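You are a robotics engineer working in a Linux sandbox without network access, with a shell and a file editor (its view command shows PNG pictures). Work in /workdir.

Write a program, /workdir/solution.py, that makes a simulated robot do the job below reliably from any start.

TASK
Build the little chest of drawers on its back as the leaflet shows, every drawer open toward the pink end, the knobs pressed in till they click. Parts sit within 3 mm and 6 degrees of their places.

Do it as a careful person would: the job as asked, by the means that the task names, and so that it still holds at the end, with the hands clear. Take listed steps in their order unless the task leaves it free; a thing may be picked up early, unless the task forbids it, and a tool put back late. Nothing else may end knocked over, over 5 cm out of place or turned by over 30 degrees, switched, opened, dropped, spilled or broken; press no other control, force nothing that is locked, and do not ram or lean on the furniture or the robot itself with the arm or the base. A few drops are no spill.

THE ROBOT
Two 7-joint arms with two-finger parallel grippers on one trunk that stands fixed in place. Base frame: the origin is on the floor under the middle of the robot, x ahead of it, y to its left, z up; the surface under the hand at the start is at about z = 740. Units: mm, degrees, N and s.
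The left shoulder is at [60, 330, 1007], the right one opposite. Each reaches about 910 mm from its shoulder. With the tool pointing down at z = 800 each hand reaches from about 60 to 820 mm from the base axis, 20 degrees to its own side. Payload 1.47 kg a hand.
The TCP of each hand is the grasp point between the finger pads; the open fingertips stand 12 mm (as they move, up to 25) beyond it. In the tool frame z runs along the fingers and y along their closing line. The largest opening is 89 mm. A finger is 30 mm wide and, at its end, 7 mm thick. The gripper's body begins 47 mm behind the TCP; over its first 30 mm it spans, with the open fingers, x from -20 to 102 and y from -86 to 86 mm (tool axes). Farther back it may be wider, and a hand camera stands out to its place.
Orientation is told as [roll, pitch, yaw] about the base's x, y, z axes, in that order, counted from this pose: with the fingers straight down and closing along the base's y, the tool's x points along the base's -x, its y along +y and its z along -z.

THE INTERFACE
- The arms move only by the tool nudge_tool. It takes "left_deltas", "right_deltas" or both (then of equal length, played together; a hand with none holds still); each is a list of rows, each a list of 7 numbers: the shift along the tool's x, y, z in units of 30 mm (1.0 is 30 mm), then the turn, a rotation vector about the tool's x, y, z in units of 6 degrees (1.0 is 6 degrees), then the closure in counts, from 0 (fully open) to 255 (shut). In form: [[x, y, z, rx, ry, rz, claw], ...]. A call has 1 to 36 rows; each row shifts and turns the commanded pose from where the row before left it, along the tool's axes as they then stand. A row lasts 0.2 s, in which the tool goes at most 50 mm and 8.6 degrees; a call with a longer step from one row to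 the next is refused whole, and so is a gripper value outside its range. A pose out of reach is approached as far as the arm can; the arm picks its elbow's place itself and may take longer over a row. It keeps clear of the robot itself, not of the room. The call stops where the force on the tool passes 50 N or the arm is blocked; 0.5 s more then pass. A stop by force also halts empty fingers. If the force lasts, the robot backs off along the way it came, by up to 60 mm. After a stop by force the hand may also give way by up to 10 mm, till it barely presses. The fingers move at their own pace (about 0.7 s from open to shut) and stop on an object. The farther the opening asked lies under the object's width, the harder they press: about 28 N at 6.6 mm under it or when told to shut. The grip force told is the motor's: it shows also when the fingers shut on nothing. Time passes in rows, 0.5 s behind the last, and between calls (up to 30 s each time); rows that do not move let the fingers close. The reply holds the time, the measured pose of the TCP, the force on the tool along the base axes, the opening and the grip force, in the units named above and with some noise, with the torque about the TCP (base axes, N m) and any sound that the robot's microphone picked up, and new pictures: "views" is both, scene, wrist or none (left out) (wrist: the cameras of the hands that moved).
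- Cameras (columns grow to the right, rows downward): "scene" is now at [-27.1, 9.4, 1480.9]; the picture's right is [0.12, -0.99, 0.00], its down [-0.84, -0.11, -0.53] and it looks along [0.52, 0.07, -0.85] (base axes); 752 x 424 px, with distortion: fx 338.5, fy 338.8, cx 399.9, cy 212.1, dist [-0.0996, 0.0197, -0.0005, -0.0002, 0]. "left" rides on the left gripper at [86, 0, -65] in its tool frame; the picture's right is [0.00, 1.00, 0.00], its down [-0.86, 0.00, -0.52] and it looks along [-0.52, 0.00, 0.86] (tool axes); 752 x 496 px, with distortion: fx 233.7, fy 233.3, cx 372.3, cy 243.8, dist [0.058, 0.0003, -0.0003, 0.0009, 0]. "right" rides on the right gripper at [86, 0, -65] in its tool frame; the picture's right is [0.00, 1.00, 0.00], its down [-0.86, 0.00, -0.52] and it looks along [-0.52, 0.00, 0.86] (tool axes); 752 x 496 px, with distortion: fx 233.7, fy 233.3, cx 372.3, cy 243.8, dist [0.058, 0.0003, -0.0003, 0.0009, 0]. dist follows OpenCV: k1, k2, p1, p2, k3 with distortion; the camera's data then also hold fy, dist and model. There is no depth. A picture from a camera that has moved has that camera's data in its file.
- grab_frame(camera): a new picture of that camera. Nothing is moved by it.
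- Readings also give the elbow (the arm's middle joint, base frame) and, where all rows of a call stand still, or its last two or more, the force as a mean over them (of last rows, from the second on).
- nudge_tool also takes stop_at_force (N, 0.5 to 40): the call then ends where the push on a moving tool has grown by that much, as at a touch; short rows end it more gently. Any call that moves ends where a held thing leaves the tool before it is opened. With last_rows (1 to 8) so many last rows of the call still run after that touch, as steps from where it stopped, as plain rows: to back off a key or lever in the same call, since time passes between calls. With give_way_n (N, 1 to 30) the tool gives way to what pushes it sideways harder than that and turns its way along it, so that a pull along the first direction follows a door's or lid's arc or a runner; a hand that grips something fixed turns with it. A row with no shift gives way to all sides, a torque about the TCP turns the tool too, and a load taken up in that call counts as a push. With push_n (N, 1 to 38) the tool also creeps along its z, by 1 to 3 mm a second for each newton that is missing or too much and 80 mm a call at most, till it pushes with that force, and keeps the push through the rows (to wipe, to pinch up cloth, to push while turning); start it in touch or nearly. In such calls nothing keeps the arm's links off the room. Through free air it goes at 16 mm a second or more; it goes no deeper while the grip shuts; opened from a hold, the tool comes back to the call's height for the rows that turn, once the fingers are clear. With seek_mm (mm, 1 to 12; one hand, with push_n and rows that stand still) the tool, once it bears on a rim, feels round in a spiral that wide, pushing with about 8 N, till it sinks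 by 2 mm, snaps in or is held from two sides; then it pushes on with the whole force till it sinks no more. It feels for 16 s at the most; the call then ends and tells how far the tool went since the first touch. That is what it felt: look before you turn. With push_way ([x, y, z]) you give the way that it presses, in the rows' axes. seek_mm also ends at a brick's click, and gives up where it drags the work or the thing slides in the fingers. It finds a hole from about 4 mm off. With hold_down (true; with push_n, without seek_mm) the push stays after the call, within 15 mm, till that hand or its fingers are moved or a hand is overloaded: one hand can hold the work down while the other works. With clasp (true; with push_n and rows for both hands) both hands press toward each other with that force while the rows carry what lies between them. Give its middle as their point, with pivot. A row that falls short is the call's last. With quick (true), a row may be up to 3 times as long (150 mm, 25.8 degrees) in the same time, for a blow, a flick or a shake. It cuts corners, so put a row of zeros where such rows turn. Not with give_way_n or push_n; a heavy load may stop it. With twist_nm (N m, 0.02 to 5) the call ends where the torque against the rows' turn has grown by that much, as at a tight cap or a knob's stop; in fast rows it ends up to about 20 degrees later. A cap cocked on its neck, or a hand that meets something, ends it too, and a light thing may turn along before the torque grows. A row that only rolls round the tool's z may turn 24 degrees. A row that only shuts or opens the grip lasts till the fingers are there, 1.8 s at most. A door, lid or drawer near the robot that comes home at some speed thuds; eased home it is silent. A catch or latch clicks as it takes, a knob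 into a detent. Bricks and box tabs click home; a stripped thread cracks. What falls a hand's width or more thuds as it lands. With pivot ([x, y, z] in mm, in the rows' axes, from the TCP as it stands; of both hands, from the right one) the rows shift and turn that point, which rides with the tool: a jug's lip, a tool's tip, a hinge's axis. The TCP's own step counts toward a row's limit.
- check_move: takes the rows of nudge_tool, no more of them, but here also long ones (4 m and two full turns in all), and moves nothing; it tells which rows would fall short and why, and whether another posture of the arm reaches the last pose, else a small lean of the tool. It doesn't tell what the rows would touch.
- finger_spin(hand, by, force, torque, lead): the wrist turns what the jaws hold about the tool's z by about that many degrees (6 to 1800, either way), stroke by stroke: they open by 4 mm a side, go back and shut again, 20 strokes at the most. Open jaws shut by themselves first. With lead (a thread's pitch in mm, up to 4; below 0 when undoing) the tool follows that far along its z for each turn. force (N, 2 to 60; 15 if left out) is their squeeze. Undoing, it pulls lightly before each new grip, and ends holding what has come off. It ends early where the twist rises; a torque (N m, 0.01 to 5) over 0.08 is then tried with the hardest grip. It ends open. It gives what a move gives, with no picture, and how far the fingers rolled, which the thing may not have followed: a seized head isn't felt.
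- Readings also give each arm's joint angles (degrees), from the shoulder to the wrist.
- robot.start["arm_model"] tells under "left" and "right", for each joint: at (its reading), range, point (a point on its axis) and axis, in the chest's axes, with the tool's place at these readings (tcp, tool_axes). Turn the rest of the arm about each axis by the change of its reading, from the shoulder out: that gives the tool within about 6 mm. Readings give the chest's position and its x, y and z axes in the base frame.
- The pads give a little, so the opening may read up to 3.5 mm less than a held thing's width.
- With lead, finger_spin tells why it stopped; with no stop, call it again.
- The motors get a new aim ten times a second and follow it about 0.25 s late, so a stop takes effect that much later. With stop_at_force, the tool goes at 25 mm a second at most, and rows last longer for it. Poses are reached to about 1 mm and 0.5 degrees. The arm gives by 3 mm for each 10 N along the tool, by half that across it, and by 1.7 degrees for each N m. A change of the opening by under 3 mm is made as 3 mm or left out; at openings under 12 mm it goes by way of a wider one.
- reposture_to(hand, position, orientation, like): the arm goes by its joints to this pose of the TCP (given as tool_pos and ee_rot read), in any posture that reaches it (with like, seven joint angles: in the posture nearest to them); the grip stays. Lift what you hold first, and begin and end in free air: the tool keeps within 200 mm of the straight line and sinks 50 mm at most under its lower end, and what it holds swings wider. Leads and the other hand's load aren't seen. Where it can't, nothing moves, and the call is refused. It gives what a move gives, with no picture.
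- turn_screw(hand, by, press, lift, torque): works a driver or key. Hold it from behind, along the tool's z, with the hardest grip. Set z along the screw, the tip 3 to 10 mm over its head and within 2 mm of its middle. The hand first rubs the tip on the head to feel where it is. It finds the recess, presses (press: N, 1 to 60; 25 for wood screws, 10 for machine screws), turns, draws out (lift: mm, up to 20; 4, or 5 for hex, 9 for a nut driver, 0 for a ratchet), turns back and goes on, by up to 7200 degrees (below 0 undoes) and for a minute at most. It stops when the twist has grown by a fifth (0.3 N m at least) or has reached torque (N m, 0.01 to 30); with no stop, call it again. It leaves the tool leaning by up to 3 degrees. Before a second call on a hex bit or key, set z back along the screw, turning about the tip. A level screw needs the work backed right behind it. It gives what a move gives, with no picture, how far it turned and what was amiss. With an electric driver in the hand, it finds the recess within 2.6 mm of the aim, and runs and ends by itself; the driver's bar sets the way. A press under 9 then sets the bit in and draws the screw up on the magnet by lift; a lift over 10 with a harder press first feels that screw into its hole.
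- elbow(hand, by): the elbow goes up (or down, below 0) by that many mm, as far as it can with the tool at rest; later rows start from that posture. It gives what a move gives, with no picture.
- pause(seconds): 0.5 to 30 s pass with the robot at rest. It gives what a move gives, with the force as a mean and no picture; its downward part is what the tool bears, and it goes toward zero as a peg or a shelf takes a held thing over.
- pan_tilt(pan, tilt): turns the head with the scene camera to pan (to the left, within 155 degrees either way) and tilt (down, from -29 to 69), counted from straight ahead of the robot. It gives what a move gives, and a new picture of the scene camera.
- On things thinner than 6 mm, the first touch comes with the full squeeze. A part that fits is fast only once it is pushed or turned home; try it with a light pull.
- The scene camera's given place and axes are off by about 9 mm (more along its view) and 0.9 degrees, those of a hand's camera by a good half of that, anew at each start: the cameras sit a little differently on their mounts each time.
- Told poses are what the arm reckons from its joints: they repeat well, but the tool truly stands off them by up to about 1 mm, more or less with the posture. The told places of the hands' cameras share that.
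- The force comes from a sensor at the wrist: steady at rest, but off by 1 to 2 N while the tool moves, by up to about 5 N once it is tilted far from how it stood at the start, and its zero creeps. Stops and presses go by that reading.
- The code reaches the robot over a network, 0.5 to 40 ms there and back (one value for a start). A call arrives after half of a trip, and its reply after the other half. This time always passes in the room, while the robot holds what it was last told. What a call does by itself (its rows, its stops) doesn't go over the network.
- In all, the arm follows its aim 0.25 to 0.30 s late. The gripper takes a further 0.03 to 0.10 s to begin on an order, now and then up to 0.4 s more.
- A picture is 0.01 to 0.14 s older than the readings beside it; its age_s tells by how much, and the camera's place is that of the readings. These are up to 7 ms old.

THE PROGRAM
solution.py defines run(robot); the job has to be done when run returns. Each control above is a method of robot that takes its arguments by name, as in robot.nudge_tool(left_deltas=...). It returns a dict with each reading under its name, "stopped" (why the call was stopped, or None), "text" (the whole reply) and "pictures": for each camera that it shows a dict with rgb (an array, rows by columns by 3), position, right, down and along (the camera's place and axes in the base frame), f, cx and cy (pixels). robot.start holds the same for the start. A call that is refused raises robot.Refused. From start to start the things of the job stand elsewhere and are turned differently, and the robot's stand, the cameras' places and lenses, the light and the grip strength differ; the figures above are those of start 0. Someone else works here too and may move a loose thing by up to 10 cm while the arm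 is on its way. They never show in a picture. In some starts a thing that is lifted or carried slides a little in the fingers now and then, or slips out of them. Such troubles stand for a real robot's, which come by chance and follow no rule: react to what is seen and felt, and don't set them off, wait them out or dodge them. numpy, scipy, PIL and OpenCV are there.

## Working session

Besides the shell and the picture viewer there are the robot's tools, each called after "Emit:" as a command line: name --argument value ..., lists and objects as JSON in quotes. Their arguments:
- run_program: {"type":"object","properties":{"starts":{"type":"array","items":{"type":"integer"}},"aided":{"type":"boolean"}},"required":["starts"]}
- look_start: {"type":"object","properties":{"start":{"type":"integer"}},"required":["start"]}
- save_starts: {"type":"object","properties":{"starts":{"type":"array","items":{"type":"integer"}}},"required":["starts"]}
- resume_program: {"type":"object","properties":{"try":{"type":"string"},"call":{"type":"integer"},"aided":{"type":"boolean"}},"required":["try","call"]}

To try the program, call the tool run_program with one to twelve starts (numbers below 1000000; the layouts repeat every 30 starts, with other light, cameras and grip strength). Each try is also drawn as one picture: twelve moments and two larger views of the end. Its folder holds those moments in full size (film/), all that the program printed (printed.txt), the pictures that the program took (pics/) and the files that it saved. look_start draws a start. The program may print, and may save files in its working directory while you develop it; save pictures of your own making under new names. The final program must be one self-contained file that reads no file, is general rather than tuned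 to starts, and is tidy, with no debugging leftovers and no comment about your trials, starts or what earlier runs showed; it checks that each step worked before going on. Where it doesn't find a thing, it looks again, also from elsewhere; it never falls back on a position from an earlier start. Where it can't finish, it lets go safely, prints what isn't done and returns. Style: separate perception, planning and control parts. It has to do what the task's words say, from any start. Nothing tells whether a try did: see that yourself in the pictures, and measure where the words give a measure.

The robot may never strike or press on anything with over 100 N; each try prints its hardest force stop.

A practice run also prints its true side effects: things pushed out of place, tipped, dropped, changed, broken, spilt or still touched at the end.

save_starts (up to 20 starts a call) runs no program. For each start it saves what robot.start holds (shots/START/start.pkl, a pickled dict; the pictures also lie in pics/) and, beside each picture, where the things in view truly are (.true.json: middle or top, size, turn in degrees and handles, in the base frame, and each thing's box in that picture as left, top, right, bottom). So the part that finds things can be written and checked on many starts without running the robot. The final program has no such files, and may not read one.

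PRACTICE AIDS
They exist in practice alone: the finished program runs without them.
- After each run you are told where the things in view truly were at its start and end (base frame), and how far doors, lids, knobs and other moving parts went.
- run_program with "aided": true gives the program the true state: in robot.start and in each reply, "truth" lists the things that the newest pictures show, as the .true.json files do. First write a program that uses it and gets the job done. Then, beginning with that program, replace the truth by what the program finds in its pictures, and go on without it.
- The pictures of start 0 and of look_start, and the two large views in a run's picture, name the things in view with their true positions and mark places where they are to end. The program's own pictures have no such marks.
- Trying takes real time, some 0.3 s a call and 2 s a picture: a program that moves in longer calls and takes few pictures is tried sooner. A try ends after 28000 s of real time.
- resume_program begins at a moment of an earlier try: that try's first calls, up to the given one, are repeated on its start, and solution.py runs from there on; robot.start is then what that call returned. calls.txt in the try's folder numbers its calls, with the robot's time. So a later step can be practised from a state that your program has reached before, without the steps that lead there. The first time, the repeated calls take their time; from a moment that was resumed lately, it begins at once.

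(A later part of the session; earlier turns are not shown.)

```bash
cd /workdir && cat src/40_parts.py src/42_fallen.py
```

```text
# ======================================================================================
# Perception: finding the parts, and calibrating the cameras on them
# ======================================================================================

# How each kind of part can rest: its pose over a spot of the table, and the yaw after which it looks the same.
UPRIGHT, IN_RACK = (shift(z=TABLE), 180), (shift(z=TABLE + RACK_FLOOR), 180)
FLAT = shift(z=TABLE + 1.5) @ turn(x=90) @ shift(z=-DEPTH / 2), 180
RESTS = {
    "back": [UPRIGHT],
    "sleeve": [UPRIGHT],
    "long divider": [IN_RACK, FLAT],
    "cross divider": [IN_RACK, FLAT],
    "drawer": [UPRIGHT, (shift(z=TABLE + 19) @ turn(x=90) @ shift(z=-DEPTH / 2), 180),
               (shift(z=TABLE + 27) @ turn(y=90) @ shift(z=-DEPTH / 2), 180)],
    "knob": [(shift(z=TABLE + KNOB_RADIUS) @ turn(y=-90), 360), (shift(z=TABLE + KNOB_TOP) @ turn(x=180), 1)],
}


def paints_of(kind, colour=None):
    return {"back": ["gold"], "sleeve": ["blue", "board"], "drawer": [colour], "knob": ["brass"]}.get(kind, ["board"])


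def nearest_views(pictures, point, count, radius=0.0):
    """The sharpest pictures among those that show the point, or a place that far beside it."""
    places = point + radius * np.array([(x, y, 0) for x in (-1, 0, 1) for y in (-1, 0, 1)])
    showing = [p for p in pictures if p.shows(places).any()]
    return sorted(showing, key=lambda p: np.linalg.norm(p.eye - point) / p.focal[0])[:count]


def match_silhouette(pictures, shape, paints, frame, reach, yaws, others, cell=None):
    """Slides and turns a resting shape until its silhouette best fills the paint. Gives the pose and a score up to 1."""
    middle = apply(frame, shape.middle)
    cell = cell or min(np.linalg.norm(shape.half) / 20, 2.5)
    turned = [pose(middle) @ turn(z=yaw) @ pose(-middle) @ frame for yaw in yaws]
    span = math.ceil(reach / cell)
    total, weight = (np.zeros((len(turned), 2 * span + 1, 2 * span + 1)) for _ in range(2))
    for picture in pictures:
        rays = np.array([apply(f, shape.pieces) for f in turned]) - picture.eye
        if rays[..., 2].max() > -15:
            continue
        shadows = (picture.eye + rays * ((middle[2] - picture.eye[2]) / rays[..., 2:]) - middle)[..., :2] / cell
        size = math.ceil(np.abs(shadows).max()) + 5
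        if size > 130:
            continue
        points = Grid.around(middle, (size + span) * cell - 1e-6, cell).at(middle[2])
        paint, seen = (m.astype(np.float32) for m in picture.witness(points, paints, picture.open_pixels(others)))
        for k, shadow in enumerate(shadows):
            inside = np.zeros((2 * size + 1, 2 * size + 1), np.uint8)
            for piece in shadow:
                hull = cv2.convexHull(np.round((piece[:, ::-1] + size) * 16).astype(np.int32))
                cv2.fillConvexPoly(inside, hull, 1, cv2.LINE_8, 4)
            ring = cv2.dilate(inside, cv2.getStructuringElement(cv2.MORPH_ELLIPSE, (7, 7))) - inside
            inside, ring = np.float32(inside / inside.sum()), np.float32(ring / ring.sum())
            visible = cv2.matchTemplate(seen, inside, cv2.TM_CCORR)
            total[k] += cv2.matchTemplate(paint, 2 * inside - 0.6 * ring, cv2.TM_CCORR) - visible
            weight[k] += visible
    k, i, j = np.unravel_index(total.argmax(), total.shape)
    return shift((i - span) * cell, (j - span) * cell) @ turned[k], total[k, i, j] / max(weight[k, i, j], 0.7)


def likely_spots(pictures, shape, paints, rest, world, others, count):
    """Places on the table where the pictures agree on the paint, the likeliest first."""
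    size = np.sort(np.abs(rest[:3, :3]) @ shape.half)[1] * 2
    grid = Grid(min(size / 4, 6.0))
    points = grid.at(apply(rest, shape.middle)[2])
    paint, seen = tally(pictures, points, paints, others)
    usable = world.on_table(points) & (world.fixtures.distance(points.reshape(-1, 3)).reshape(seen.shape) > 5)
    width, share = max(2, round(0.8 * size / grid.cell)), (paint / (seen + 0.2)) ** 2
    merit = (ndimage.uniform_filter(share, width) - 0.9 * ndimage.uniform_filter(share, 3 * width)) * usable
    spots = []
    while merit.max() > 0.04 and len(spots) < count:
        spots.append(points.reshape(-1, 3)[merit.argmax()])
        merit[np.linalg.norm(points - spots[-1], axis=2) < 0.9 * size] = 0
    return spots


def search(pictures, shape, paints, rests, world, skip, tries):
    """Poses of a shape that rests on the table and is none of the things known, as (score, pose), the best first."""
    others = world.solids(skip).grown(1.5)
    found = []
    for rest, period in rests:
        radius = np.linalg.norm(shape.half)
        yaws = np.arange(0, period, np.clip(240 / radius, 3, 15))
        for spot in likely_spots(pictures, shape, paints[:1], rest, world, others, tries):
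            frame, views = shift(*(spot - apply(rest, shape.middle))) @ rest, nearest_views(pictures, spot, 4)
            frame, score = match_silhouette(views, shape, paints, frame, 0.6 * radius, yaws, others)
            found.append((score, frame))
    return sorted(found, key=lambda f: -f[0])


def rack_spots(pictures, world, others):
    """Places where boards may stand, those nearest to the kit's other parts first."""
    kit = np.mean([t.middle for t in world.things if t.kind in ("back", "sleeve")], 0)
    spots = likely_spots(pictures, SHAPES["sleeve"], ["board"], IN_RACK[0], world, others, 4)
    return sorted(spots, key=lambda spot: np.linalg.norm(spot - kit))


def top_edges(pictures, spot, others, count, reach=120):
    """Boards that stand in the rack near a spot, found by their bright top edges, the plainest first.

    Each is given as its score and pose under each kind's name; the kinds differ in length and notches."""
    points = Grid.around(spot, reach, 1.0).at(TABLE + RACK_FLOOR + DEPTH)
    layers = []
    for picture in pictures:
        paint, seen = picture.witness(points, ["board", "white"], picture.open_pixels(others))
        light = np.log(sample(picture.smooth, picture.project(points)).sum(2) + 6)
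        sharpness = picture.focal[0] / np.linalg.norm(picture.eye - points[reach, reach])
        layers.append((np.dstack([light, cv2.dilate(paint, np.ones((5, 5))), seen]).astype(np.float32), sharpness ** 2))
    line = np.c_[np.arange(-70, 71), np.zeros(141), np.full(141, DEPTH - 1)]
    kernels = {kind: np.float32(SHAPES[kind].boxes.distance(line) < 0)[:, None] / 118 for kind in DIVIDERS}
    yaws, scores = np.arange(0, 180, 2.0), {kind: [] for kind in DIVIDERS}
    for yaw in yaws:
        total, weight = 0, 0.05
        for layer, trust in layers:
            turned = cv2.warpAffine(layer, cv2.getRotationMatrix2D((reach, reach), -yaw, 1), layer.shape[:2])
            light, paint, seen = np.moveaxis(turned, 2, 0)
            rise = light - np.maximum(np.roll(light, 4, 1), np.roll(light, -4, 1))
            total, weight = total + trust * seen * (2 * np.clip(rise / 0.1, 0, 1) * paint - 1), weight + trust * seen
        for kind, kernel in kernels.items():
            scores[kind].append(cv2.filter2D(np.float32(total / weight), -1, kernel, borderType=cv2.BORDER_CONSTANT))
    scores = {kind: np.array(maps) for kind, maps in scores.items()}
    offsets = points[..., :2] - points[reach, reach, :2]
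    places = np.array([offsets @ rotation((0, 0, yaw))[:2, :2].T for yaw in yaws], np.float32) + points[reach, reach, :2]
    merit, found = np.maximum(*scores.values()), []
    while len(found) < count and merit.max() > 0:
        k, i, j = np.unravel_index(merit.argmax(), merit.shape)
        first = max(i - 10, 0)
        rows = {kind: first + maps[k, first:i + 11, j].argmax() for kind, maps in scores.items()}
        found.append({kind: (scores[kind][k, row, j], flat_pose(*places[k, row, j], TABLE + RACK_FLOOR, yaws[k]))
                      for kind, row in rows.items()})
        local = (places - places[k, i, j]) @ rotation((0, 0, yaws[k]))[:2, :2]
        merit[(np.abs(local) < (100, 15)).all(-1)] = 0
    return found


def find_hole(picture, place, reach):
    """The pixel of a drawer's hole on the level of `place`, within reach of it; None if it isn't plain to see."""
    def patch(centre, radius, cell):
        points = Grid.around(centre, radius, cell).at(place[2])
        return sample(picture.smooth, picture.project(points)).sum(2) + 1, points

    if not picture.shows(place[None])[0] or unit(picture.eye - place)[2] < 0.35:
        return None
    grey, points = patch(place, reach + 6, 0.5)
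    grey = cv2.GaussianBlur(grey, (0, 0), 2.5)
    around = [np.roll(grey, (round(11 * math.cos(a)), round(11 * math.sin(a))), (0, 1)) for a in np.arange(12) * math.pi / 6]
    darkness = (grey / np.min(around, 0))[12:-12, 12:-12]
    if darkness.min() > 0.85:
        return None
    centre = points[12:-12, 12:-12].reshape(-1, 3)[darkness.argmin()]
    for _ in range(3):
        grey, points = patch(centre, 5.5, 0.25)
        radii = np.linalg.norm(points - centre, axis=2)
        face = np.median(grey[(radii > 4.3) & (radii < 5.5)])
        weights = np.clip((face - grey) / max(face - np.median(grey[radii < 2]), 1) * 1.5 - 0.25, 0, 1) * (radii < 4.3)
        if weights.sum() < 40:
            return None
        centre = np.average(points.reshape(-1, 3), 0, weights.ravel())
    return picture.project(centre) if picture.shows(centre[None])[0] else None


def calibrate_on_holes(pictures, drawers):
    """Adjusts the cameras' mounts and the drawers' places until the holes agree in all the pictures."""
    cameras = list(dict.fromkeys(p.camera for p in pictures))
    holes = np.array([apply(d.pose, DEPTH * UP) for d in drawers])
    values = np.zeros(6 * len(cameras) + 2 * len(holes))

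    def unpack(v):
        mounts = {camera: twist(v[6 * k:6 * k + 6]) for k, camera in enumerate(cameras)}
        return mounts, holes + np.pad(v[6 * len(cameras):].reshape(-1, 2), ((0, 0), (0, 1)))

    for reach, tolerances in ((15.0, (8, 3, 1.5)), (4.0, (1, 0.5, 0.4))):
        sightings = [(p, k, find_hole(p, hole, reach)) for p in pictures for k, hole in enumerate(unpack(values)[1])]
        sightings = [s for s in sightings if s[2] is not None]
        if len(sightings) < 4:
            return 0

        def errors(v, sightings=sightings):
            mounts, places = unpack(v)
            return np.concatenate([p.project(places[k], p.told @ mounts[p.camera]) - uv for p, k, uv in sightings])

        for tolerance in tolerances:
            spread = ([5.0] * 3 + [0.6] * 3) * len(cameras) + [20.0] * holes[:, :2].size
            values = minimise(errors, np.full(2 * len(sightings), 10.0), spread, values, tolerance=tolerance)
        for camera, mount in unpack(values)[0].items():
            camera.correction = mount
    for drawer, before, after in zip(drawers, holes, unpack(values)[1]):
        drawer.pose = pose(after - before) @ drawer.pose
    return int((np.abs(errors(values).reshape(-1, 2)).max(1) < 1).sum())

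# ======================================================================================
# Perception: finding a part that has fallen and may lie anyhow
# ======================================================================================


class Witness:
    """What one picture says about a part with these paints, where the things already known don't hide it."""

    def __init__(self, picture, paints, known):
        self.picture = picture
        height, width = picture.rgb.shape[:2]
        pixels = np.stack(np.meshgrid(np.arange(width), np.arange(height)), -1).astype(np.float32)
        self.paint = cv2.GaussianBlur(picture.painted(pixels, paints).astype(np.float32), (0, 0), 0.8)
        coarse = pixels[1::3, 1::3]
        rays = np.array_split(picture.eye + picture.rays(coarse), 40)
        depth = np.concatenate([(known + picture.screens).reach(picture.eye, batch) for batch in rays])
        depth = np.minimum(depth, 3000).reshape(coarse.shape[:2]).astype(np.float32)
        self.depth = cv2.resize(depth, (width, height), interpolation=cv2.INTER_NEAREST)
        self.depth[[0, 1, -2, -1]] = self.depth[:, [0, 1, -2, -1]] = 0

    def _sight(self, points):
        pixels, way = self.picture.project(points), points - self.picture.eye
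        return pixels, (np.linalg.norm(way, axis=-1) < sample(self.depth, pixels)) & (way @ self.picture.frame[:3, 2] > 10)

    def paint_at(self, points):
        """For each point: how surely it has the paint, and whether it is in open view."""
        pixels, seen = self._sight(points)
        return sample(self.paint, pixels) * seen, seen

    def score(self, shape, frames, blur):
        """For each pose of a shape's middle: how well paint fills the shape and edges run along its hull."""
        paint, seen = self.paint_at(apply_each(frames, shape.core - shape.middle))
        points, ways, sides = hull_edges(shape)
        pixels, plain = self._sight(apply_each(frames, points))
        along = unit(self.picture.project(apply_each(frames, points + ways)) - pixels)
        eyes = np.einsum("nji,nj->ni", frames[:, :3, :3], self.picture.eye - frames[:, :3, 3])
        plain &= ((eyes[:, None] - points) * sides > 0).any(2)
        edges = self.picture.edge_strength(pixels, along[..., ::-1] * (1, -1), blur)
        return (2 * paint - seen).mean(1) + 3 * (plain * (edges - 0.15)).mean(1)


@functools.lru_cache(maxsize=None)
def hull_edges(shape):
    """Points on the edges of a shape's hull, from its middle, with their directions and the faces that meet there."""
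    rows = []
    for axis, signs in itertools.product(range(3), itertools.product((-1, 1), repeat=2)):
        way, sides, count = np.eye(3)[axis], np.insert(signs, axis, 0), round(shape.half[axis] / shape.half.sum() * 13)
        rows += [((sides + way * (2 * k + 1 - count) / count) * shape.half, way, sides) for k in range(count)]
    return [np.array(column, float) for column in zip(*rows)]


def painted_space(witnesses, near, reach, cell):
    """Points over the table round a place, and for each the share of the pictures that show the paint there."""
    grid = Grid.around(near, reach, cell)
    points = np.array([grid.at(TABLE + level) for level in np.arange(1.5, 2 * DEPTH, cell)])
    paint, seen = np.sum([witness.paint_at(points) for witness in witnesses], 0)
    return points, paint / np.maximum(seen, 2)


def tumbled_poses(witnesses, shape, near, reach):
    """Poses round a place that a box-like part may have, the likeliest first: many guesses each climb to their best."""
    points, share = painted_space(witnesses, near, reach, 4.0)
    spots, dice, count = points[share > 0.75], np.random.default_rng(0), 8000
    if len(spots) < 10:
        return []
    corners, swing = shape.hull.corners()[0] - shape.middle, math.degrees(1 / np.linalg.norm(shape.half))

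    def rated(frames, blur):
        frames[:, 2, 3] += np.maximum(TABLE - apply_each(frames, corners)[..., 2].min(1), 0)
        return np.concatenate([sum(w.score(shape, batch, blur) for w in witnesses)
                               for batch in np.array_split(frames, len(frames) // 500 + 1)])

    def best_distinct(frames, scores, count, apart):
        frames, kept = frames[np.argsort(-scores)], []
        traits = np.c_[frames[:, :3, 3], np.einsum("nij,j,nkj->nik", frames[:, :3, :3], shape.half / 2,
                                                   frames[:, :3, :3]).reshape(-1, 9)]
        free = np.ones(len(frames), bool)
        while free.any() and len(kept) < count:
            kept.append(free.argmax())
            free &= np.linalg.norm(traits - traits[kept[-1]], axis=1) > apart
        return frames[kept]

    tilts = dice.normal(0, 1, (count, 3)) * dice.choice((2.0, 12.0, 40.0), (count, 1))
    frames = twists(np.c_[dice.choice(spots, count), tilts]) @ twists(np.outer(dice.uniform(0, 360, count), np.eye(6)[5]))
    frames[:, :3, :3] = frames[:, :3, :3] @ dice.choice(QUARTER_TURNS, count)
    scores = rated(frames, 4.0)
    for count, tries, step, blur in ((300, 5, 7.0, 4.0), (120, 10, 3.5, 2.5), (40, 25, 1.8, 1.2), (12, 40, 0.8, 0.0)):
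        frames = best_distinct(frames, scores, count, 2 * step + 2)
        scores, rows = rated(frames, blur), np.arange(len(frames))
        for _ in range(10):
            steps = dice.normal(0, step, (tries * len(frames), 6)) * dice.choice((0, 0.4, 1.2), (tries * len(frames), 6))
            guesses = np.tile(frames, (tries, 1, 1)) @ twists(steps * np.repeat((1, swing), 3))
            options = np.r_[scores, rated(guesses, blur)].reshape(tries + 1, -1)
            frames = np.r_[frames, guesses].reshape(tries + 1, -1, 4, 4)[options.argmax(0), rows]
            scores = options.max(0)
    return list(best_distinct(frames, scores, 5, 4) @ pose(-shape.middle))


def knob_poses(witnesses, near, reach):
    """Rough resting poses for a knob round a place, on the table or on top of something."""
    points, share = painted_space(witnesses, near, reach, 2.5)
    merit, frames = ndimage.uniform_filter(share ** 2, 4), []
    while merit.max() > 0.3 and len(frames) < 8:
        centre = points.reshape(-1, 3)[merit.argmax()]
        around = np.linalg.norm(points - centre, axis=-1)
        centre = np.average(points[around < 14], 0, share[around < 14] ** 4)
        level = centre[2] - TABLE - KNOB_RADIUS
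        level = next((known for known in (0, FLOOR + DEPTH) if abs(level - known) < 4), max(level, 0))
        frames += [shift(*centre[:2], level) @ rest for rest, _ in RESTS["knob"]]
        merit[around < 22] = 0
    return frames


def levelled(frame, shape, anyhow=False):
    """The pose set exactly on the table, if one of the shape's faces lies about there; or else as it would settle."""
    axis = (np.abs(frame[2, :3]) / shape.half).argmax()
    normal, middle = frame[:3, axis] * np.sign(frame[2, axis]), apply(frame, shape.middle)
    if not anyhow and (normal[2] < math.cos(math.radians(2)) or middle[2] - shape.half[axis] > TABLE + 1.3):
        return frame
    axes = rotation(unit(np.cross(normal, UP)) * math.degrees(math.acos(min(normal[2], 1)))) @ frame[:3, :3]
    return pose((*middle[:2], TABLE + shape.half[axis]), axes) @ pose(-shape.middle)
```

```bash
cd /workdir && cat src/45_tracking.py src/50_motion_planning.py
```

```text
# ======================================================================================
# Perception: keeping track of the parts
# ======================================================================================


def spun(frame, shape, axis):
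    """The pose turned half round one of its own axes, about the shape's middle."""
    return frame @ pose(shape.middle) @ turn(*(180 * np.eye(3)[axis])) @ pose(-shape.middle)


def face_unevenness(pictures, frame, side, screens):
    """How unevenly lit a drawer's big face is in its best view: an open side is uneven. None without such a view."""
    grid = np.stack(np.meshgrid(np.arange(-22, 23, 2.0), [19.0 * side], np.arange(8, 53, 2.0)), -1).reshape(-1, 3)
    points, middle = apply(frame, grid), apply(frame, grid.mean(0))
    sizes = [side * frame[:3, 1] @ (p.eye - middle) * p.focal[0] / ((p.eye - middle) ** 2).sum() for p in pictures]
    for k in np.argsort(sizes)[::-1]:
        if sizes[k] > 0.13 and pictures[k].shows(points, screens).all():
            light = np.log(sample(pictures[k].smooth, pictures[k].project(points)).sum(1) + 6)
            light = cv2.blur(light.reshape(23, 23), (3, 3)).ravel()
            plane = np.c_[np.ones(len(grid)), grid[:, ::2]]
            return float(np.std(light - plane @ np.linalg.lstsq(plane, light, rcond=None)[0]))
    return None


def shows_hole(pictures, frame, screens):
    """Whether the drawer's face that should have the hole has it; None if no picture looks at that face."""
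    angles = np.arange(8) * math.pi / 4
    ring = np.c_[np.cos(angles), np.sin(angles), np.zeros(8)]
    spots = np.array([(x, y, DEPTH) for x in (-1.5, 0, 1.5) for y in (-1.5, 0, 1.5)])
    face = apply(frame, DEPTH * UP)
    sizes = [frame[:3, 2] @ (p.eye - face) * p.focal[0] / ((p.eye - face) ** 2).sum() * p.shows(face[None], screens)[0]
             for p in pictures]
    if max(sizes, default=0) < 0.3:
        return None
    picture = pictures[int(np.argmax(sizes))]

    def light(points):
        return sample(picture.smooth, picture.project(apply(frame, points))).sum(-1)

    return bool((light(spots) / light(spots[:, None] + 6 * ring).min(1)).min() < 0.85)


class Tracker:
    """Keeps the world's things in line with the pictures."""

    def __init__(self, world):
        self.world = world

    def _mates(self, thing):
        """The things that move with this one."""
        return [thing] if thing.place is None else self.world.chest

    def _screens(self, thing, frame):
        """What may hide a thing that has this pose."""
        middle, screens = apply(frame, thing.shape.middle), Boxes()
        for mate in self._mates(thing):
            if mate is not thing:
                screens += mate.shape.boxes.moved(frame @ inverse(thing.pose) @ mate.pose)
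        above = middle[2] - 3 if thing.kind == "knob" else -math.inf
        return (screens + self.world.solids(self._mates(thing), near=middle, above=above)).grown(-0.2)

    def _fit(self, thing, frame, pictures, wide=1.0):
        """Slides and turns a pose, at its height, to where the pictures show the thing. Also how well they agree."""
        shape, screens = thing.shape, self._screens(thing, frame)
        views = nearest_views(pictures, apply(frame, shape.middle), 4, 0.7 * shape.half[1])
        if thing.kind == "knob":
            lying = abs(frame[2, 2]) < 0.5
            for reach, yaws, cell in ((6 * wide, range(0, 360, 12), 0.6), (2, range(-10, 11, 2), 0.3)):
                frame, score = match_silhouette(views[:3], shape, ["brass"], frame, reach, yaws if lying else [0], screens, cell)
            return frame, score
        swing = wide * min(5.0, 170 / np.linalg.norm(shape.half))
        ranges = {0: (3 * wide, 0.75 * wide), 1: (3 * wide, 0.75 * wide), 5: (swing, swing / 4)}
        if thing.kind in DIVIDERS and frame[2, 2] > 0.99:
            pivot, spread = frame, (3, 3, 0.01, 2, 0, 3)
        else:
            pivot, spread = pose(apply(frame, shape.middle)), (3, 3, 0.01, 0, 0, 3)
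        return fit_pose(views, shape, search_pose(views, shape, frame, pivot, ranges, screens), pivot, spread, screens)

    def _fit_freely(self, thing, frame, witnesses):
        """Refines a pose in all six ways. Also gives how well edges and paint agree with it."""
        pictures, shape, screens = [w.picture for w in witnesses], thing.shape, self._screens(thing, frame)
        if thing.kind == "knob":
            return self._fit(thing, frame, pictures)
        frame, merit = fit_pose(pictures, shape, self._turned_right(thing, frame, pictures),
                                pose(apply(frame, shape.middle)), [3] * 6, screens)
        paint, seen = np.sum([w.paint_at(apply(frame, shape.core)) for w in witnesses], (0, 2))
        return levelled(frame, shape), merit * paint / max(seen, 0.4 * len(shape.core))

    def _turned_right(self, thing, frame, pictures):
        """Of the poses with the same silhouette, the one that the details show; in doubt, the nearest to the last."""
        shape, screens = thing.shape, self.world.solids([thing], coarse=True).grown(2)
        options = [frame, spun(frame, shape, 2)]
        options += [spun(option, shape, 1) for option in options]

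        def merit(option):
            nearness = -gap(option, thing.pose)[1] / 1000
            if thing.kind == "drawer":
                mouth, bottom = (face_unevenness(pictures, option, side, screens) for side in (-1, 1))
                holes = [shows_hole(pictures, end, screens) for end in (option, spun(option, shape, 1))]
                votes = [0 if u is None else np.clip((u - 0.065) / 0.03, -1, 1) for u in (mouth, bottom)]
                votes += [0 if h is None else 2 * h - 1 for h in holes]
                return np.dot(votes, (1, -1, 1, -1)) + nearness
            if thing.kind in DIVIDERS:
                views = nearest_views(pictures, apply(frame, shape.middle), 3, 20)
                outlines = [Outline(p, shape, option, self._screens(thing, option)) for p in views]
                return sum(o.strength(option[None])[0] - 0.2 * len(o.points) for o in outlines if len(o.points)) + nearness
            return option[2, 2] + nearness

        return frame if thing.kind == "knob" else max(options, key=merit)

    def _moved(self, thing, frame):
        """Takes over a new pose; what is built together moves together."""
        motion = frame @ inverse(thing.pose)
        if gap(frame, thing.pose)[0] > 8:
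            thing.missed = []
        for part in self._mates(thing):
            part.pose, part.lost = rigid(motion @ part.pose), False

    def _looks(self, thing):
        """The shape and the paints by which a thing's silhouette is known."""
        if thing.place is None or thing.kind == "back":
            return thing.shape, paints_of(thing.kind, thing.colour)
        return Shape(thing.shape.hull, []), ["blue", "board", "gold"] + list(ROWS)

    def follow(self, thing, pictures):
        """Refines the pose of a thing that should be about where it was. Tells whether it is there."""
        frame, merit = self._fit(thing, thing.pose, pictures)
        if merit < 0.75 and thing.kind != "knob":
            rough, score = match_silhouette(nearest_views(pictures, thing.middle, 3), *self._looks(thing), thing.pose, 14,
                                            np.arange(-12, 13, 3), self.world.solids(self._mates(thing)).grown(1.5))
            if score > 0.2:
                frame, merit = max((frame, merit), self._fit(thing, rough, pictures), key=lambda fit: fit[1])
        if merit < (0.3 if thing.kind == "knob" else 0.42):
            return False
        lying = thing.kind in DIVIDERS and abs(frame[2, 2]) < 0.8
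        self._moved(thing, self._turned_right(thing, frame, pictures) if thing.kind == "drawer" or lying else frame)
        return True

    def candidates(self, thing, pictures, rests=None, tries=4):
        """Rough poses of a lost thing as it may rest on the table, as (score, pose), the best first."""
        if thing.place is not None:
            rests = [(shift(z=TABLE + thing.place[2, 3]), 180)]
        found = search(pictures, *self._looks(thing), rests or RESTS[thing.kind], self.world, self._mates(thing), tries)
        others = self.world.solids(self._mates(thing), coarse=True)
        return [(score, frame) for score, frame in found
                if score > 0.15 and others.distance(apply(frame, [thing.shape.middle]))[0] > 0]

    def seek(self, thing, pictures, rests=None):
        """Searches the whole table for a lost thing. Tells whether it was found."""
        fits = [(score, *self._fit(thing, frame, pictures, 1.4)) for score, frame in self.candidates(thing, pictures, rests)[:4]]
        fits = [fit for fit in fits if fit[2] > (0.3 if thing.kind == "knob" else 0.45)]
        if fits:
            frame = max(fits, key=lambda fit: fit[2] * math.sqrt(fit[0]))[1]
            self._moved(thing, self._turned_right(thing, frame, pictures) if thing.place is None else
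                        min(frame, spun(frame, thing.shape, 2), key=lambda option: gap(option, thing.pose)[1]))
        return bool(fits)

    def seek_anyhow(self, thing, pictures, near, reach):
        """Searches round a place for a loose part, however it lies. Tells whether it was found."""
        known = self.world.solids([thing]).grown(-0.3)
        witnesses = [Witness(p, paints_of(thing.kind, thing.colour), known) for p in pictures]
        frames = knob_poses(witnesses, near, reach) if thing.kind == "knob" else \
            tumbled_poses(witnesses, thing.shape, near, reach)
        seats = {tuple(place[:2, 3]): self.world.seat(place) for place in self.world.places_for(thing)}
        frames += [frame for frame in [*seats.values(), thing.pose] if np.linalg.norm((frame[:3, 3] - near)[:2]) < reach]
        frames += [self._fit(thing, frame, pictures, 1.4)[0] for _, frame in self.candidates(thing, pictures, tries=2)[:2]]
        frame, merit = max((self._fit_freely(thing, frame, witnesses) for frame in frames), key=lambda fit: fit[1],
                           default=(None, 0))
        if merit > 0.4:
            self._moved(thing, frame)
        return merit > 0.4

    def seek_in_rack(self, dividers, pictures):
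        """Finds these dividers side by side in their rack. Tells whether all of them were found."""
        others, best = self.world.solids(dividers).grown(1.5), (0.55 * len(dividers), None)
        for spot in rack_spots(pictures, self.world, others):
            boards = top_edges(nearest_views(pictures, spot, 3), spot, others, len(dividers))
            for order in itertools.permutations(boards, len(dividers)):
                scores, frames = zip(*(board[thing.kind] for board, thing in zip(order, dividers)))
                if all(abs(wrap(yaw_of(frame) - yaw_of(frames[0]), 180)) < 7 for frame in frames):
                    best = max(best, (sum(scores), frames), key=lambda option: option[0])
            if best[0] > 0.75 * len(dividers):
                break
        for thing, frame in zip(dividers, best[1] or ()):
            self._moved(thing, frame)
        return best[1] is not None and all([self.follow(thing, pictures) for thing in dividers])

    def glimpse(self, thing, pictures):
        """Places a standing thing roughly, by its silhouette alone."""
        for score, frame in self.candidates(thing, pictures, [UPRIGHT], 3)[:1]:
            if score > 0.3:
                self._moved(thing, frame)

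    def follow_chest(self, pictures):
        """Refines the chest's pose, and then where the dividers stand in their play. Tells whether it is there."""
        if not self.follow(self.world.base, pictures):
            return False
        for part in self.world.chest:
            if part.kind in DIVIDERS:
                screens, seat = self.world.solids([part], near=part.middle).grown(-0.2), self.world.seat(part.place)
                part.pose = fit_pose(pictures, part.shape, seat, seat, (0, 0.3, 0, 0, 0, 0.25), screens)[0]
        return True

    def opening_for(self, thing, place, picture):
        """The seat of a part, moved to the middle of the opening that it has to go through."""
        seat = self.world.seat(place)
        if thing.kind == "knob":
            top = seat[:3, 3] - KNOB_COLLAR * UP
            drawer = min((t for t in self.world.chest if t.kind == "drawer"), key=lambda t: np.linalg.norm(t.middle - top))
            pixel = find_hole(picture, top, 3)
            if pixel is not None and picture.shows(top[None], thing.shape.boxes.grown(2).moved(thing.pose))[0]:
                drawer.pose = pose(picture.on_level(pixel, top[2])[0] - apply(drawer.pose, DEPTH * UP)) @ drawer.pose
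            return pose(apply(drawer.pose, (DEPTH + KNOB_COLLAR) * UP), seat[:3, :3])
        if thing.kind == "drawer":
            for part in self.world.chest:
                home = self.world.seat(part.place)
                if part.kind in DIVIDERS and abs(apply(inverse(home), seat[:3, 3])[1]) < 35:
                    offset = apply(inverse(part.pose), seat[:3, 3])[1] - apply(inverse(home), seat[:3, 3])[1]
                    seat = pose(-offset / 2 * home[:3, 1]) @ seat
            seat = seat @ shift(x=math.copysign(0.2, place[0, 3]))
        return seat

    def height_over_seat(self, thing, pictures):
        """Fits a part that has been let go in the chest. Gives how high it stands; None if it isn't seen there."""
        seat = self.world.seat(thing.place)
        if thing.kind == "knob":
            others = self.world.solids([thing], above=seat[2, 3])
            return 0.0 if match_silhouette(pictures, thing.shape, ["brass"], seat, 3, [0], others, 0.5)[1] > 0.15 else None
        screens, fits = self.world.solids([thing], near=thing.middle).grown(-0.2), []
        for height in (0, 4, 8, 12, 16, 20):
            fits.append(fit_pose(pictures, thing.shape, raised(seat, height), seat, (0.4, 0.4, 30, 0.1, 0.1, 0.5), screens))
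            if fits[-1][1] > 0.7:
                break
        frame, merit = max(fits, key=lambda fit: fit[1])
        return frame[2, 3] - seat[2, 3] if merit > 0.35 else None

    def held_pose(self, thing, pictures, opening):
        """Where a held thing truly is, as it may have slid or swung between the pads; where it was, if that is unclear.

        The first picture is the holding hand's, which sees a board that it pinches only edge-on."""
        if thing.kind == "knob":
            frame, score = match_silhouette(pictures, thing.shape, ["brass"], thing.pose, 7, [0], Boxes(), 0.25)
            return frame if score > 0.45 else thing.pose
        screens, watched = self.world.solids([thing], near=thing.middle).grown(-0.2), len(pictures) > 1
        pivot, free = pictures[0].tool @ shift(z=fingertip(opening) - 9), (2, 1, 2, 0.4, 2, 0.3)
        start = search_pose(pictures, thing.shape, thing.pose, pivot, {0: (1.5, 0.5), 1: (1.5, 0.5)}, screens)
        frame, merit = fit_pose(pictures, thing.shape, start, pivot, free if watched else (1, 1, 0.2, 0.4, 0.6, 0.3),
                                screens, thing.pose)
        if watched or merit < 0.7 and (thing.kind not in DIVIDERS or opening > 10):
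            start = search_pose(pictures[-1:], thing.shape, frame, pivot, {0: (9, 1), 2: (12, 1), 4: (16, 1)}, screens)
            other = fit_pose(pictures, thing.shape, start, pivot, free, screens)
            if other[1] > merit + (0.03 if watched else 0.12):
                frame, merit = other
        return frame if merit > 0.3 else thing.pose

# ======================================================================================
# Planning: room for the hand and the arm, postures, and routes between them
# ======================================================================================

HAND_DOWN = np.diag([-1.0, 1.0, -1.0])


def tool_down(x, y, z, yaw):
    return flat_pose(x, y, z, yaw) @ pose(axes=HAND_DOWN)


def backed(tool, distance):
    return tool @ shift(z=-distance)


def vantage(point, yaw, height, slant):
    """The tool's pose at that height over the table for a picture of a point, seen with that slope from upright."""
    return tool_down(point[0], point[1], TABLE + height, yaw) @ shift(x=slant * (height + 35) - 86)


def posture_cost(joints):
    """Prefers a raised elbow and joints well inside their ranges."""
    def beyond(values, limit):
        return np.maximum(values - limit, 0)

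    q = joints.T
    return ((q[2] / 60) ** 2 + (beyond(np.abs(q[0]), 70) / 40) ** 2 + (beyond(np.abs(q[6]), 135) / 15) ** 2
            + (beyond(np.abs(q[4]), 140) / 20) ** 2 + (beyond(-q[5], 60) / 20) ** 2 + (beyond(q[5], 125) / 20) ** 2
            + (beyond(q[3], 150) / 15) ** 2 + (beyond(-q[3], -50) / 20) ** 2 + (beyond(-q[1], 45) / 25) ** 2)


class MotionPlanner:
    """Answers where a hand fits, how its arm can stand there, and how it gets there.

    `parking` holds each arm's joint angles for waiting."""

    def __init__(self, world, hands):
        self.world, self.hands = world, hands
        self.parking = {}

    def room_for(self, shape, frame, skip=(), clutter=True):
        """How far a shape at that pose keeps from everything but the table and the things skipped."""
        points = apply(frame, shape.skin)
        if points[:, 2].min() < TABLE - 0.5:
            return points[:, 2].min() - TABLE
        near = [t for t in self.world.things
                if t not in skip and not t.lost and np.linalg.norm(t.middle - frame[:3, 3]) < 260]
        room = self.world.distance(points, self.world.solids(skip, near=frame[:3, 3]), clutter).min()
        if near:
            room = min(room, shape.boxes.moved(frame).distance(np.concatenate([t.skin for t in near])).min())
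        return room

    def room_for_hand(self, tools, opening, skip=(), clutter=True):
        return min(self.room_for(hand_shape(round(opening)), tool, skip, clutter) for tool in tools)

    def other(self, hand):
        return self.hands[1 - self.hands.index(hand)]

    @staticmethod
    def _outline(hand, tools, opening, cargo):
        """Points on the hand and its cargo for each of the tool's poses."""
        points = hand_shape(round(opening)).skin[::5]
        if cargo is not None:
            points = np.vstack([points, apply(cargo[1], cargo[0].shape.hull.surface(30.0))])
        return apply_each(tools, points)

    def room_for_arm(self, hand, joints, opening, cargo=None, whole=False):
        """For rows of joint angles: the arm's distance from the room and the robot; if `whole`, the hand's too."""
        tools, balls = hand.arm.body(joints)
        radii = ARM_BALLS[:, 4]
        outline = self._outline(hand, tools, opening, cargo)
        solids = self.world.solids([h.load for h in self.hands] + [cargo and cargo[0]], coarse=True)
        room = (np.minimum(self.world.distance(balls, solids), balls[:, :, 2] - TABLE) - radii).min(1)
        if whole:
            room = np.minimum(room, np.minimum(self.world.distance(outline, solids), outline[:, :, 2] - TABLE).min(1))

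        def apart(points, sizes, others, other_sizes):
            distances = np.linalg.norm(points[:, :, None] - others[:, None], axis=3)
            return (distances - np.reshape(sizes, (-1, 1)) - other_sizes).min((1, 2))

        other = self.other(hand)
        other_tool, other_balls = other.arm.body(other.joints if whole else self.parking.get(other, other.joints))
        other_hand = hand_shape(round(other.opening)).boxes.moved(other_tool[0]) + STAND
        if other.load is not None:
            other_hand += other.load.shape.hull.moved(other_tool[0] @ other.grip)
        rooms = [room, apart(balls, radii, other_balls, radii), apart(outline, 0, other_balls, radii),
                 apart(outline, 0, balls[:, :7], radii[:7]), apart(balls[:, 8:], radii[8:], balls[:, :2], radii[:2]),
                 other_hand.distance(outline.reshape(-1, 3)).reshape(len(tools), -1).min(1),
                 (other_hand.distance(balls[:, 2:].reshape(-1, 3)).reshape(len(tools), -1) - radii[2:]).min(1)]
        return np.min(rooms, 0)

    def stance(self, hand, tools, opening=WIDEST, cargo=None, beside=False):
        """The best posture at the first pose from which the arm goes straight on to the others, and its cost.

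        The other arm is taken to be parked, unless this one is to stand `beside` it."""
        if np.linalg.norm(tools[-1][:3, 3] - hand.arm.shoulder) > 920:
            return None, math.inf
        options = [hand.arm.postures(tool) for tool in tools]
        if not all(len(o) for o in options):
            return None, math.inf
        first = options[0][np.argsort(posture_cost(options[0]))[:160:2]]
        cost, current = np.zeros(len(first)), first
        for others in [first] + options[1:]:
            jumps = np.linalg.norm(current[:, None] - others[None], axis=2)
            current = others[jumps.argmin(1)]
            room = self.room_for_arm(hand, current, opening, cargo, beside)
            cost = np.maximum(cost, posture_cost(current) + (np.maximum(50 - room, 0) / 18) ** 2)
            cost[(room < 10) | (jumps.min(1) > 70)] = math.inf
        best = np.argmin(cost + np.linalg.norm(first - hand.joints, axis=1) / 400)
        return (first[best], cost[best]) if cost[best] < 12 else (None, math.inf)

    def lookout(self, hand, point, yaw, height, slant):
        """The tool's pose nearest to that vantage which the arm reaches with ease; None if there is none."""
        for share, swing in itertools.product(np.arange(0, 0.6, 0.06), (0, 25, -25)):
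            tool = vantage(point + share * (hand.arm.shoulder - point), yaw + swing, height, slant)
            if self.room_for_hand([tool], WIDEST) > 30 and self.stance(hand, [tool])[1] < 3:
                return tool
        return None

    def side_view(self, hand, board):
        """The posture from which the hand's camera sees the face of a board in the other hand; None if there is none."""
        best = None, 6.0
        for swing, side, height in itertools.product((0, 25, -25, 50, -50), (90, -90), (160, 200)):
            joints, cost = self.stance(hand, [vantage(board.middle, yaw_of(board.pose) + side + swing, height, 1.4)], beside=True)
            best = min(best, (joints, cost + abs(swing) / 25), key=lambda option: option[1])
        return best[0]

    def toucher(self, point):
        """The hand and the tool's pose for touching a point from above with the shut fingertips."""
        tools = [tool_down(*point, yaw) @ shift(z=-fingertip(0)) for yaw in range(0, 360, 30)]
        return min(itertools.product(self.hands, tools), key=lambda option: self.stance(
            option[0], [raised(option[1], 60), option[1]], 0)[1] + max(20 - self.room_for_hand([raised(option[1], 20)], 0), 0))

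    def route(self, hand, goal, attempt=0):
        """Postures that lead the arm by its joints to the goal, clear of everything; None if none is found."""
        start, cargo = hand.joints, hand.cargo
        ends = self.room_for_arm(hand, np.array([start, goal]), hand.opening, cargo, True)

        def steps(a, b, size):
            return np.linspace(a, b, int(np.abs(b - a).max() / size) + 2)

        def free(stops):
            path = np.concatenate([steps(a, b, 4.0) for a, b in zip(stops, stops[1:])])
            away = [np.abs(path - end).max(1) for end in (start, goal)]
            needed = np.min([np.full(len(path), 22.0)] + [e - 3 + 0.5 * a for e, a in zip(ends, away)], 0)
            return (self.room_for_arm(hand, path, hand.opening, cargo, True) > needed).all()

        def lifted(joints, height):
            options = hand.arm.postures(raised(hand.arm.body(joints)[0][0], height))
            return options[np.linalg.norm(options - joints, axis=1).argmin()] if len(options) else joints

        def candidates():
            yield []
            for height in (60, 140):
                yield [lifted((start + goal) / 2, height)]
                yield [lifted(start, height), lifted(goal, height)]
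            dice = np.random.default_rng(attempt)
            low, high = hand.arm.limits[:, 0] + 12, hand.arm.limits[:, 1] - 12
            for k in range(150):
                middle = np.clip((start + goal) / 2 + dice.normal(0, 12 + k / 5, 7), low, high)
                yield [lifted(start, 60), middle, lifted(goal, 60)] if k % 2 else [middle]

        for vias in itertools.islice(candidates(), attempt, None):
            stops = [start] + vias + [goal]
            if free(stops):
                return [q for a, b in zip(stops, stops[1:]) for q in steps(a, b, 100.0)[1:]]
        return None
```

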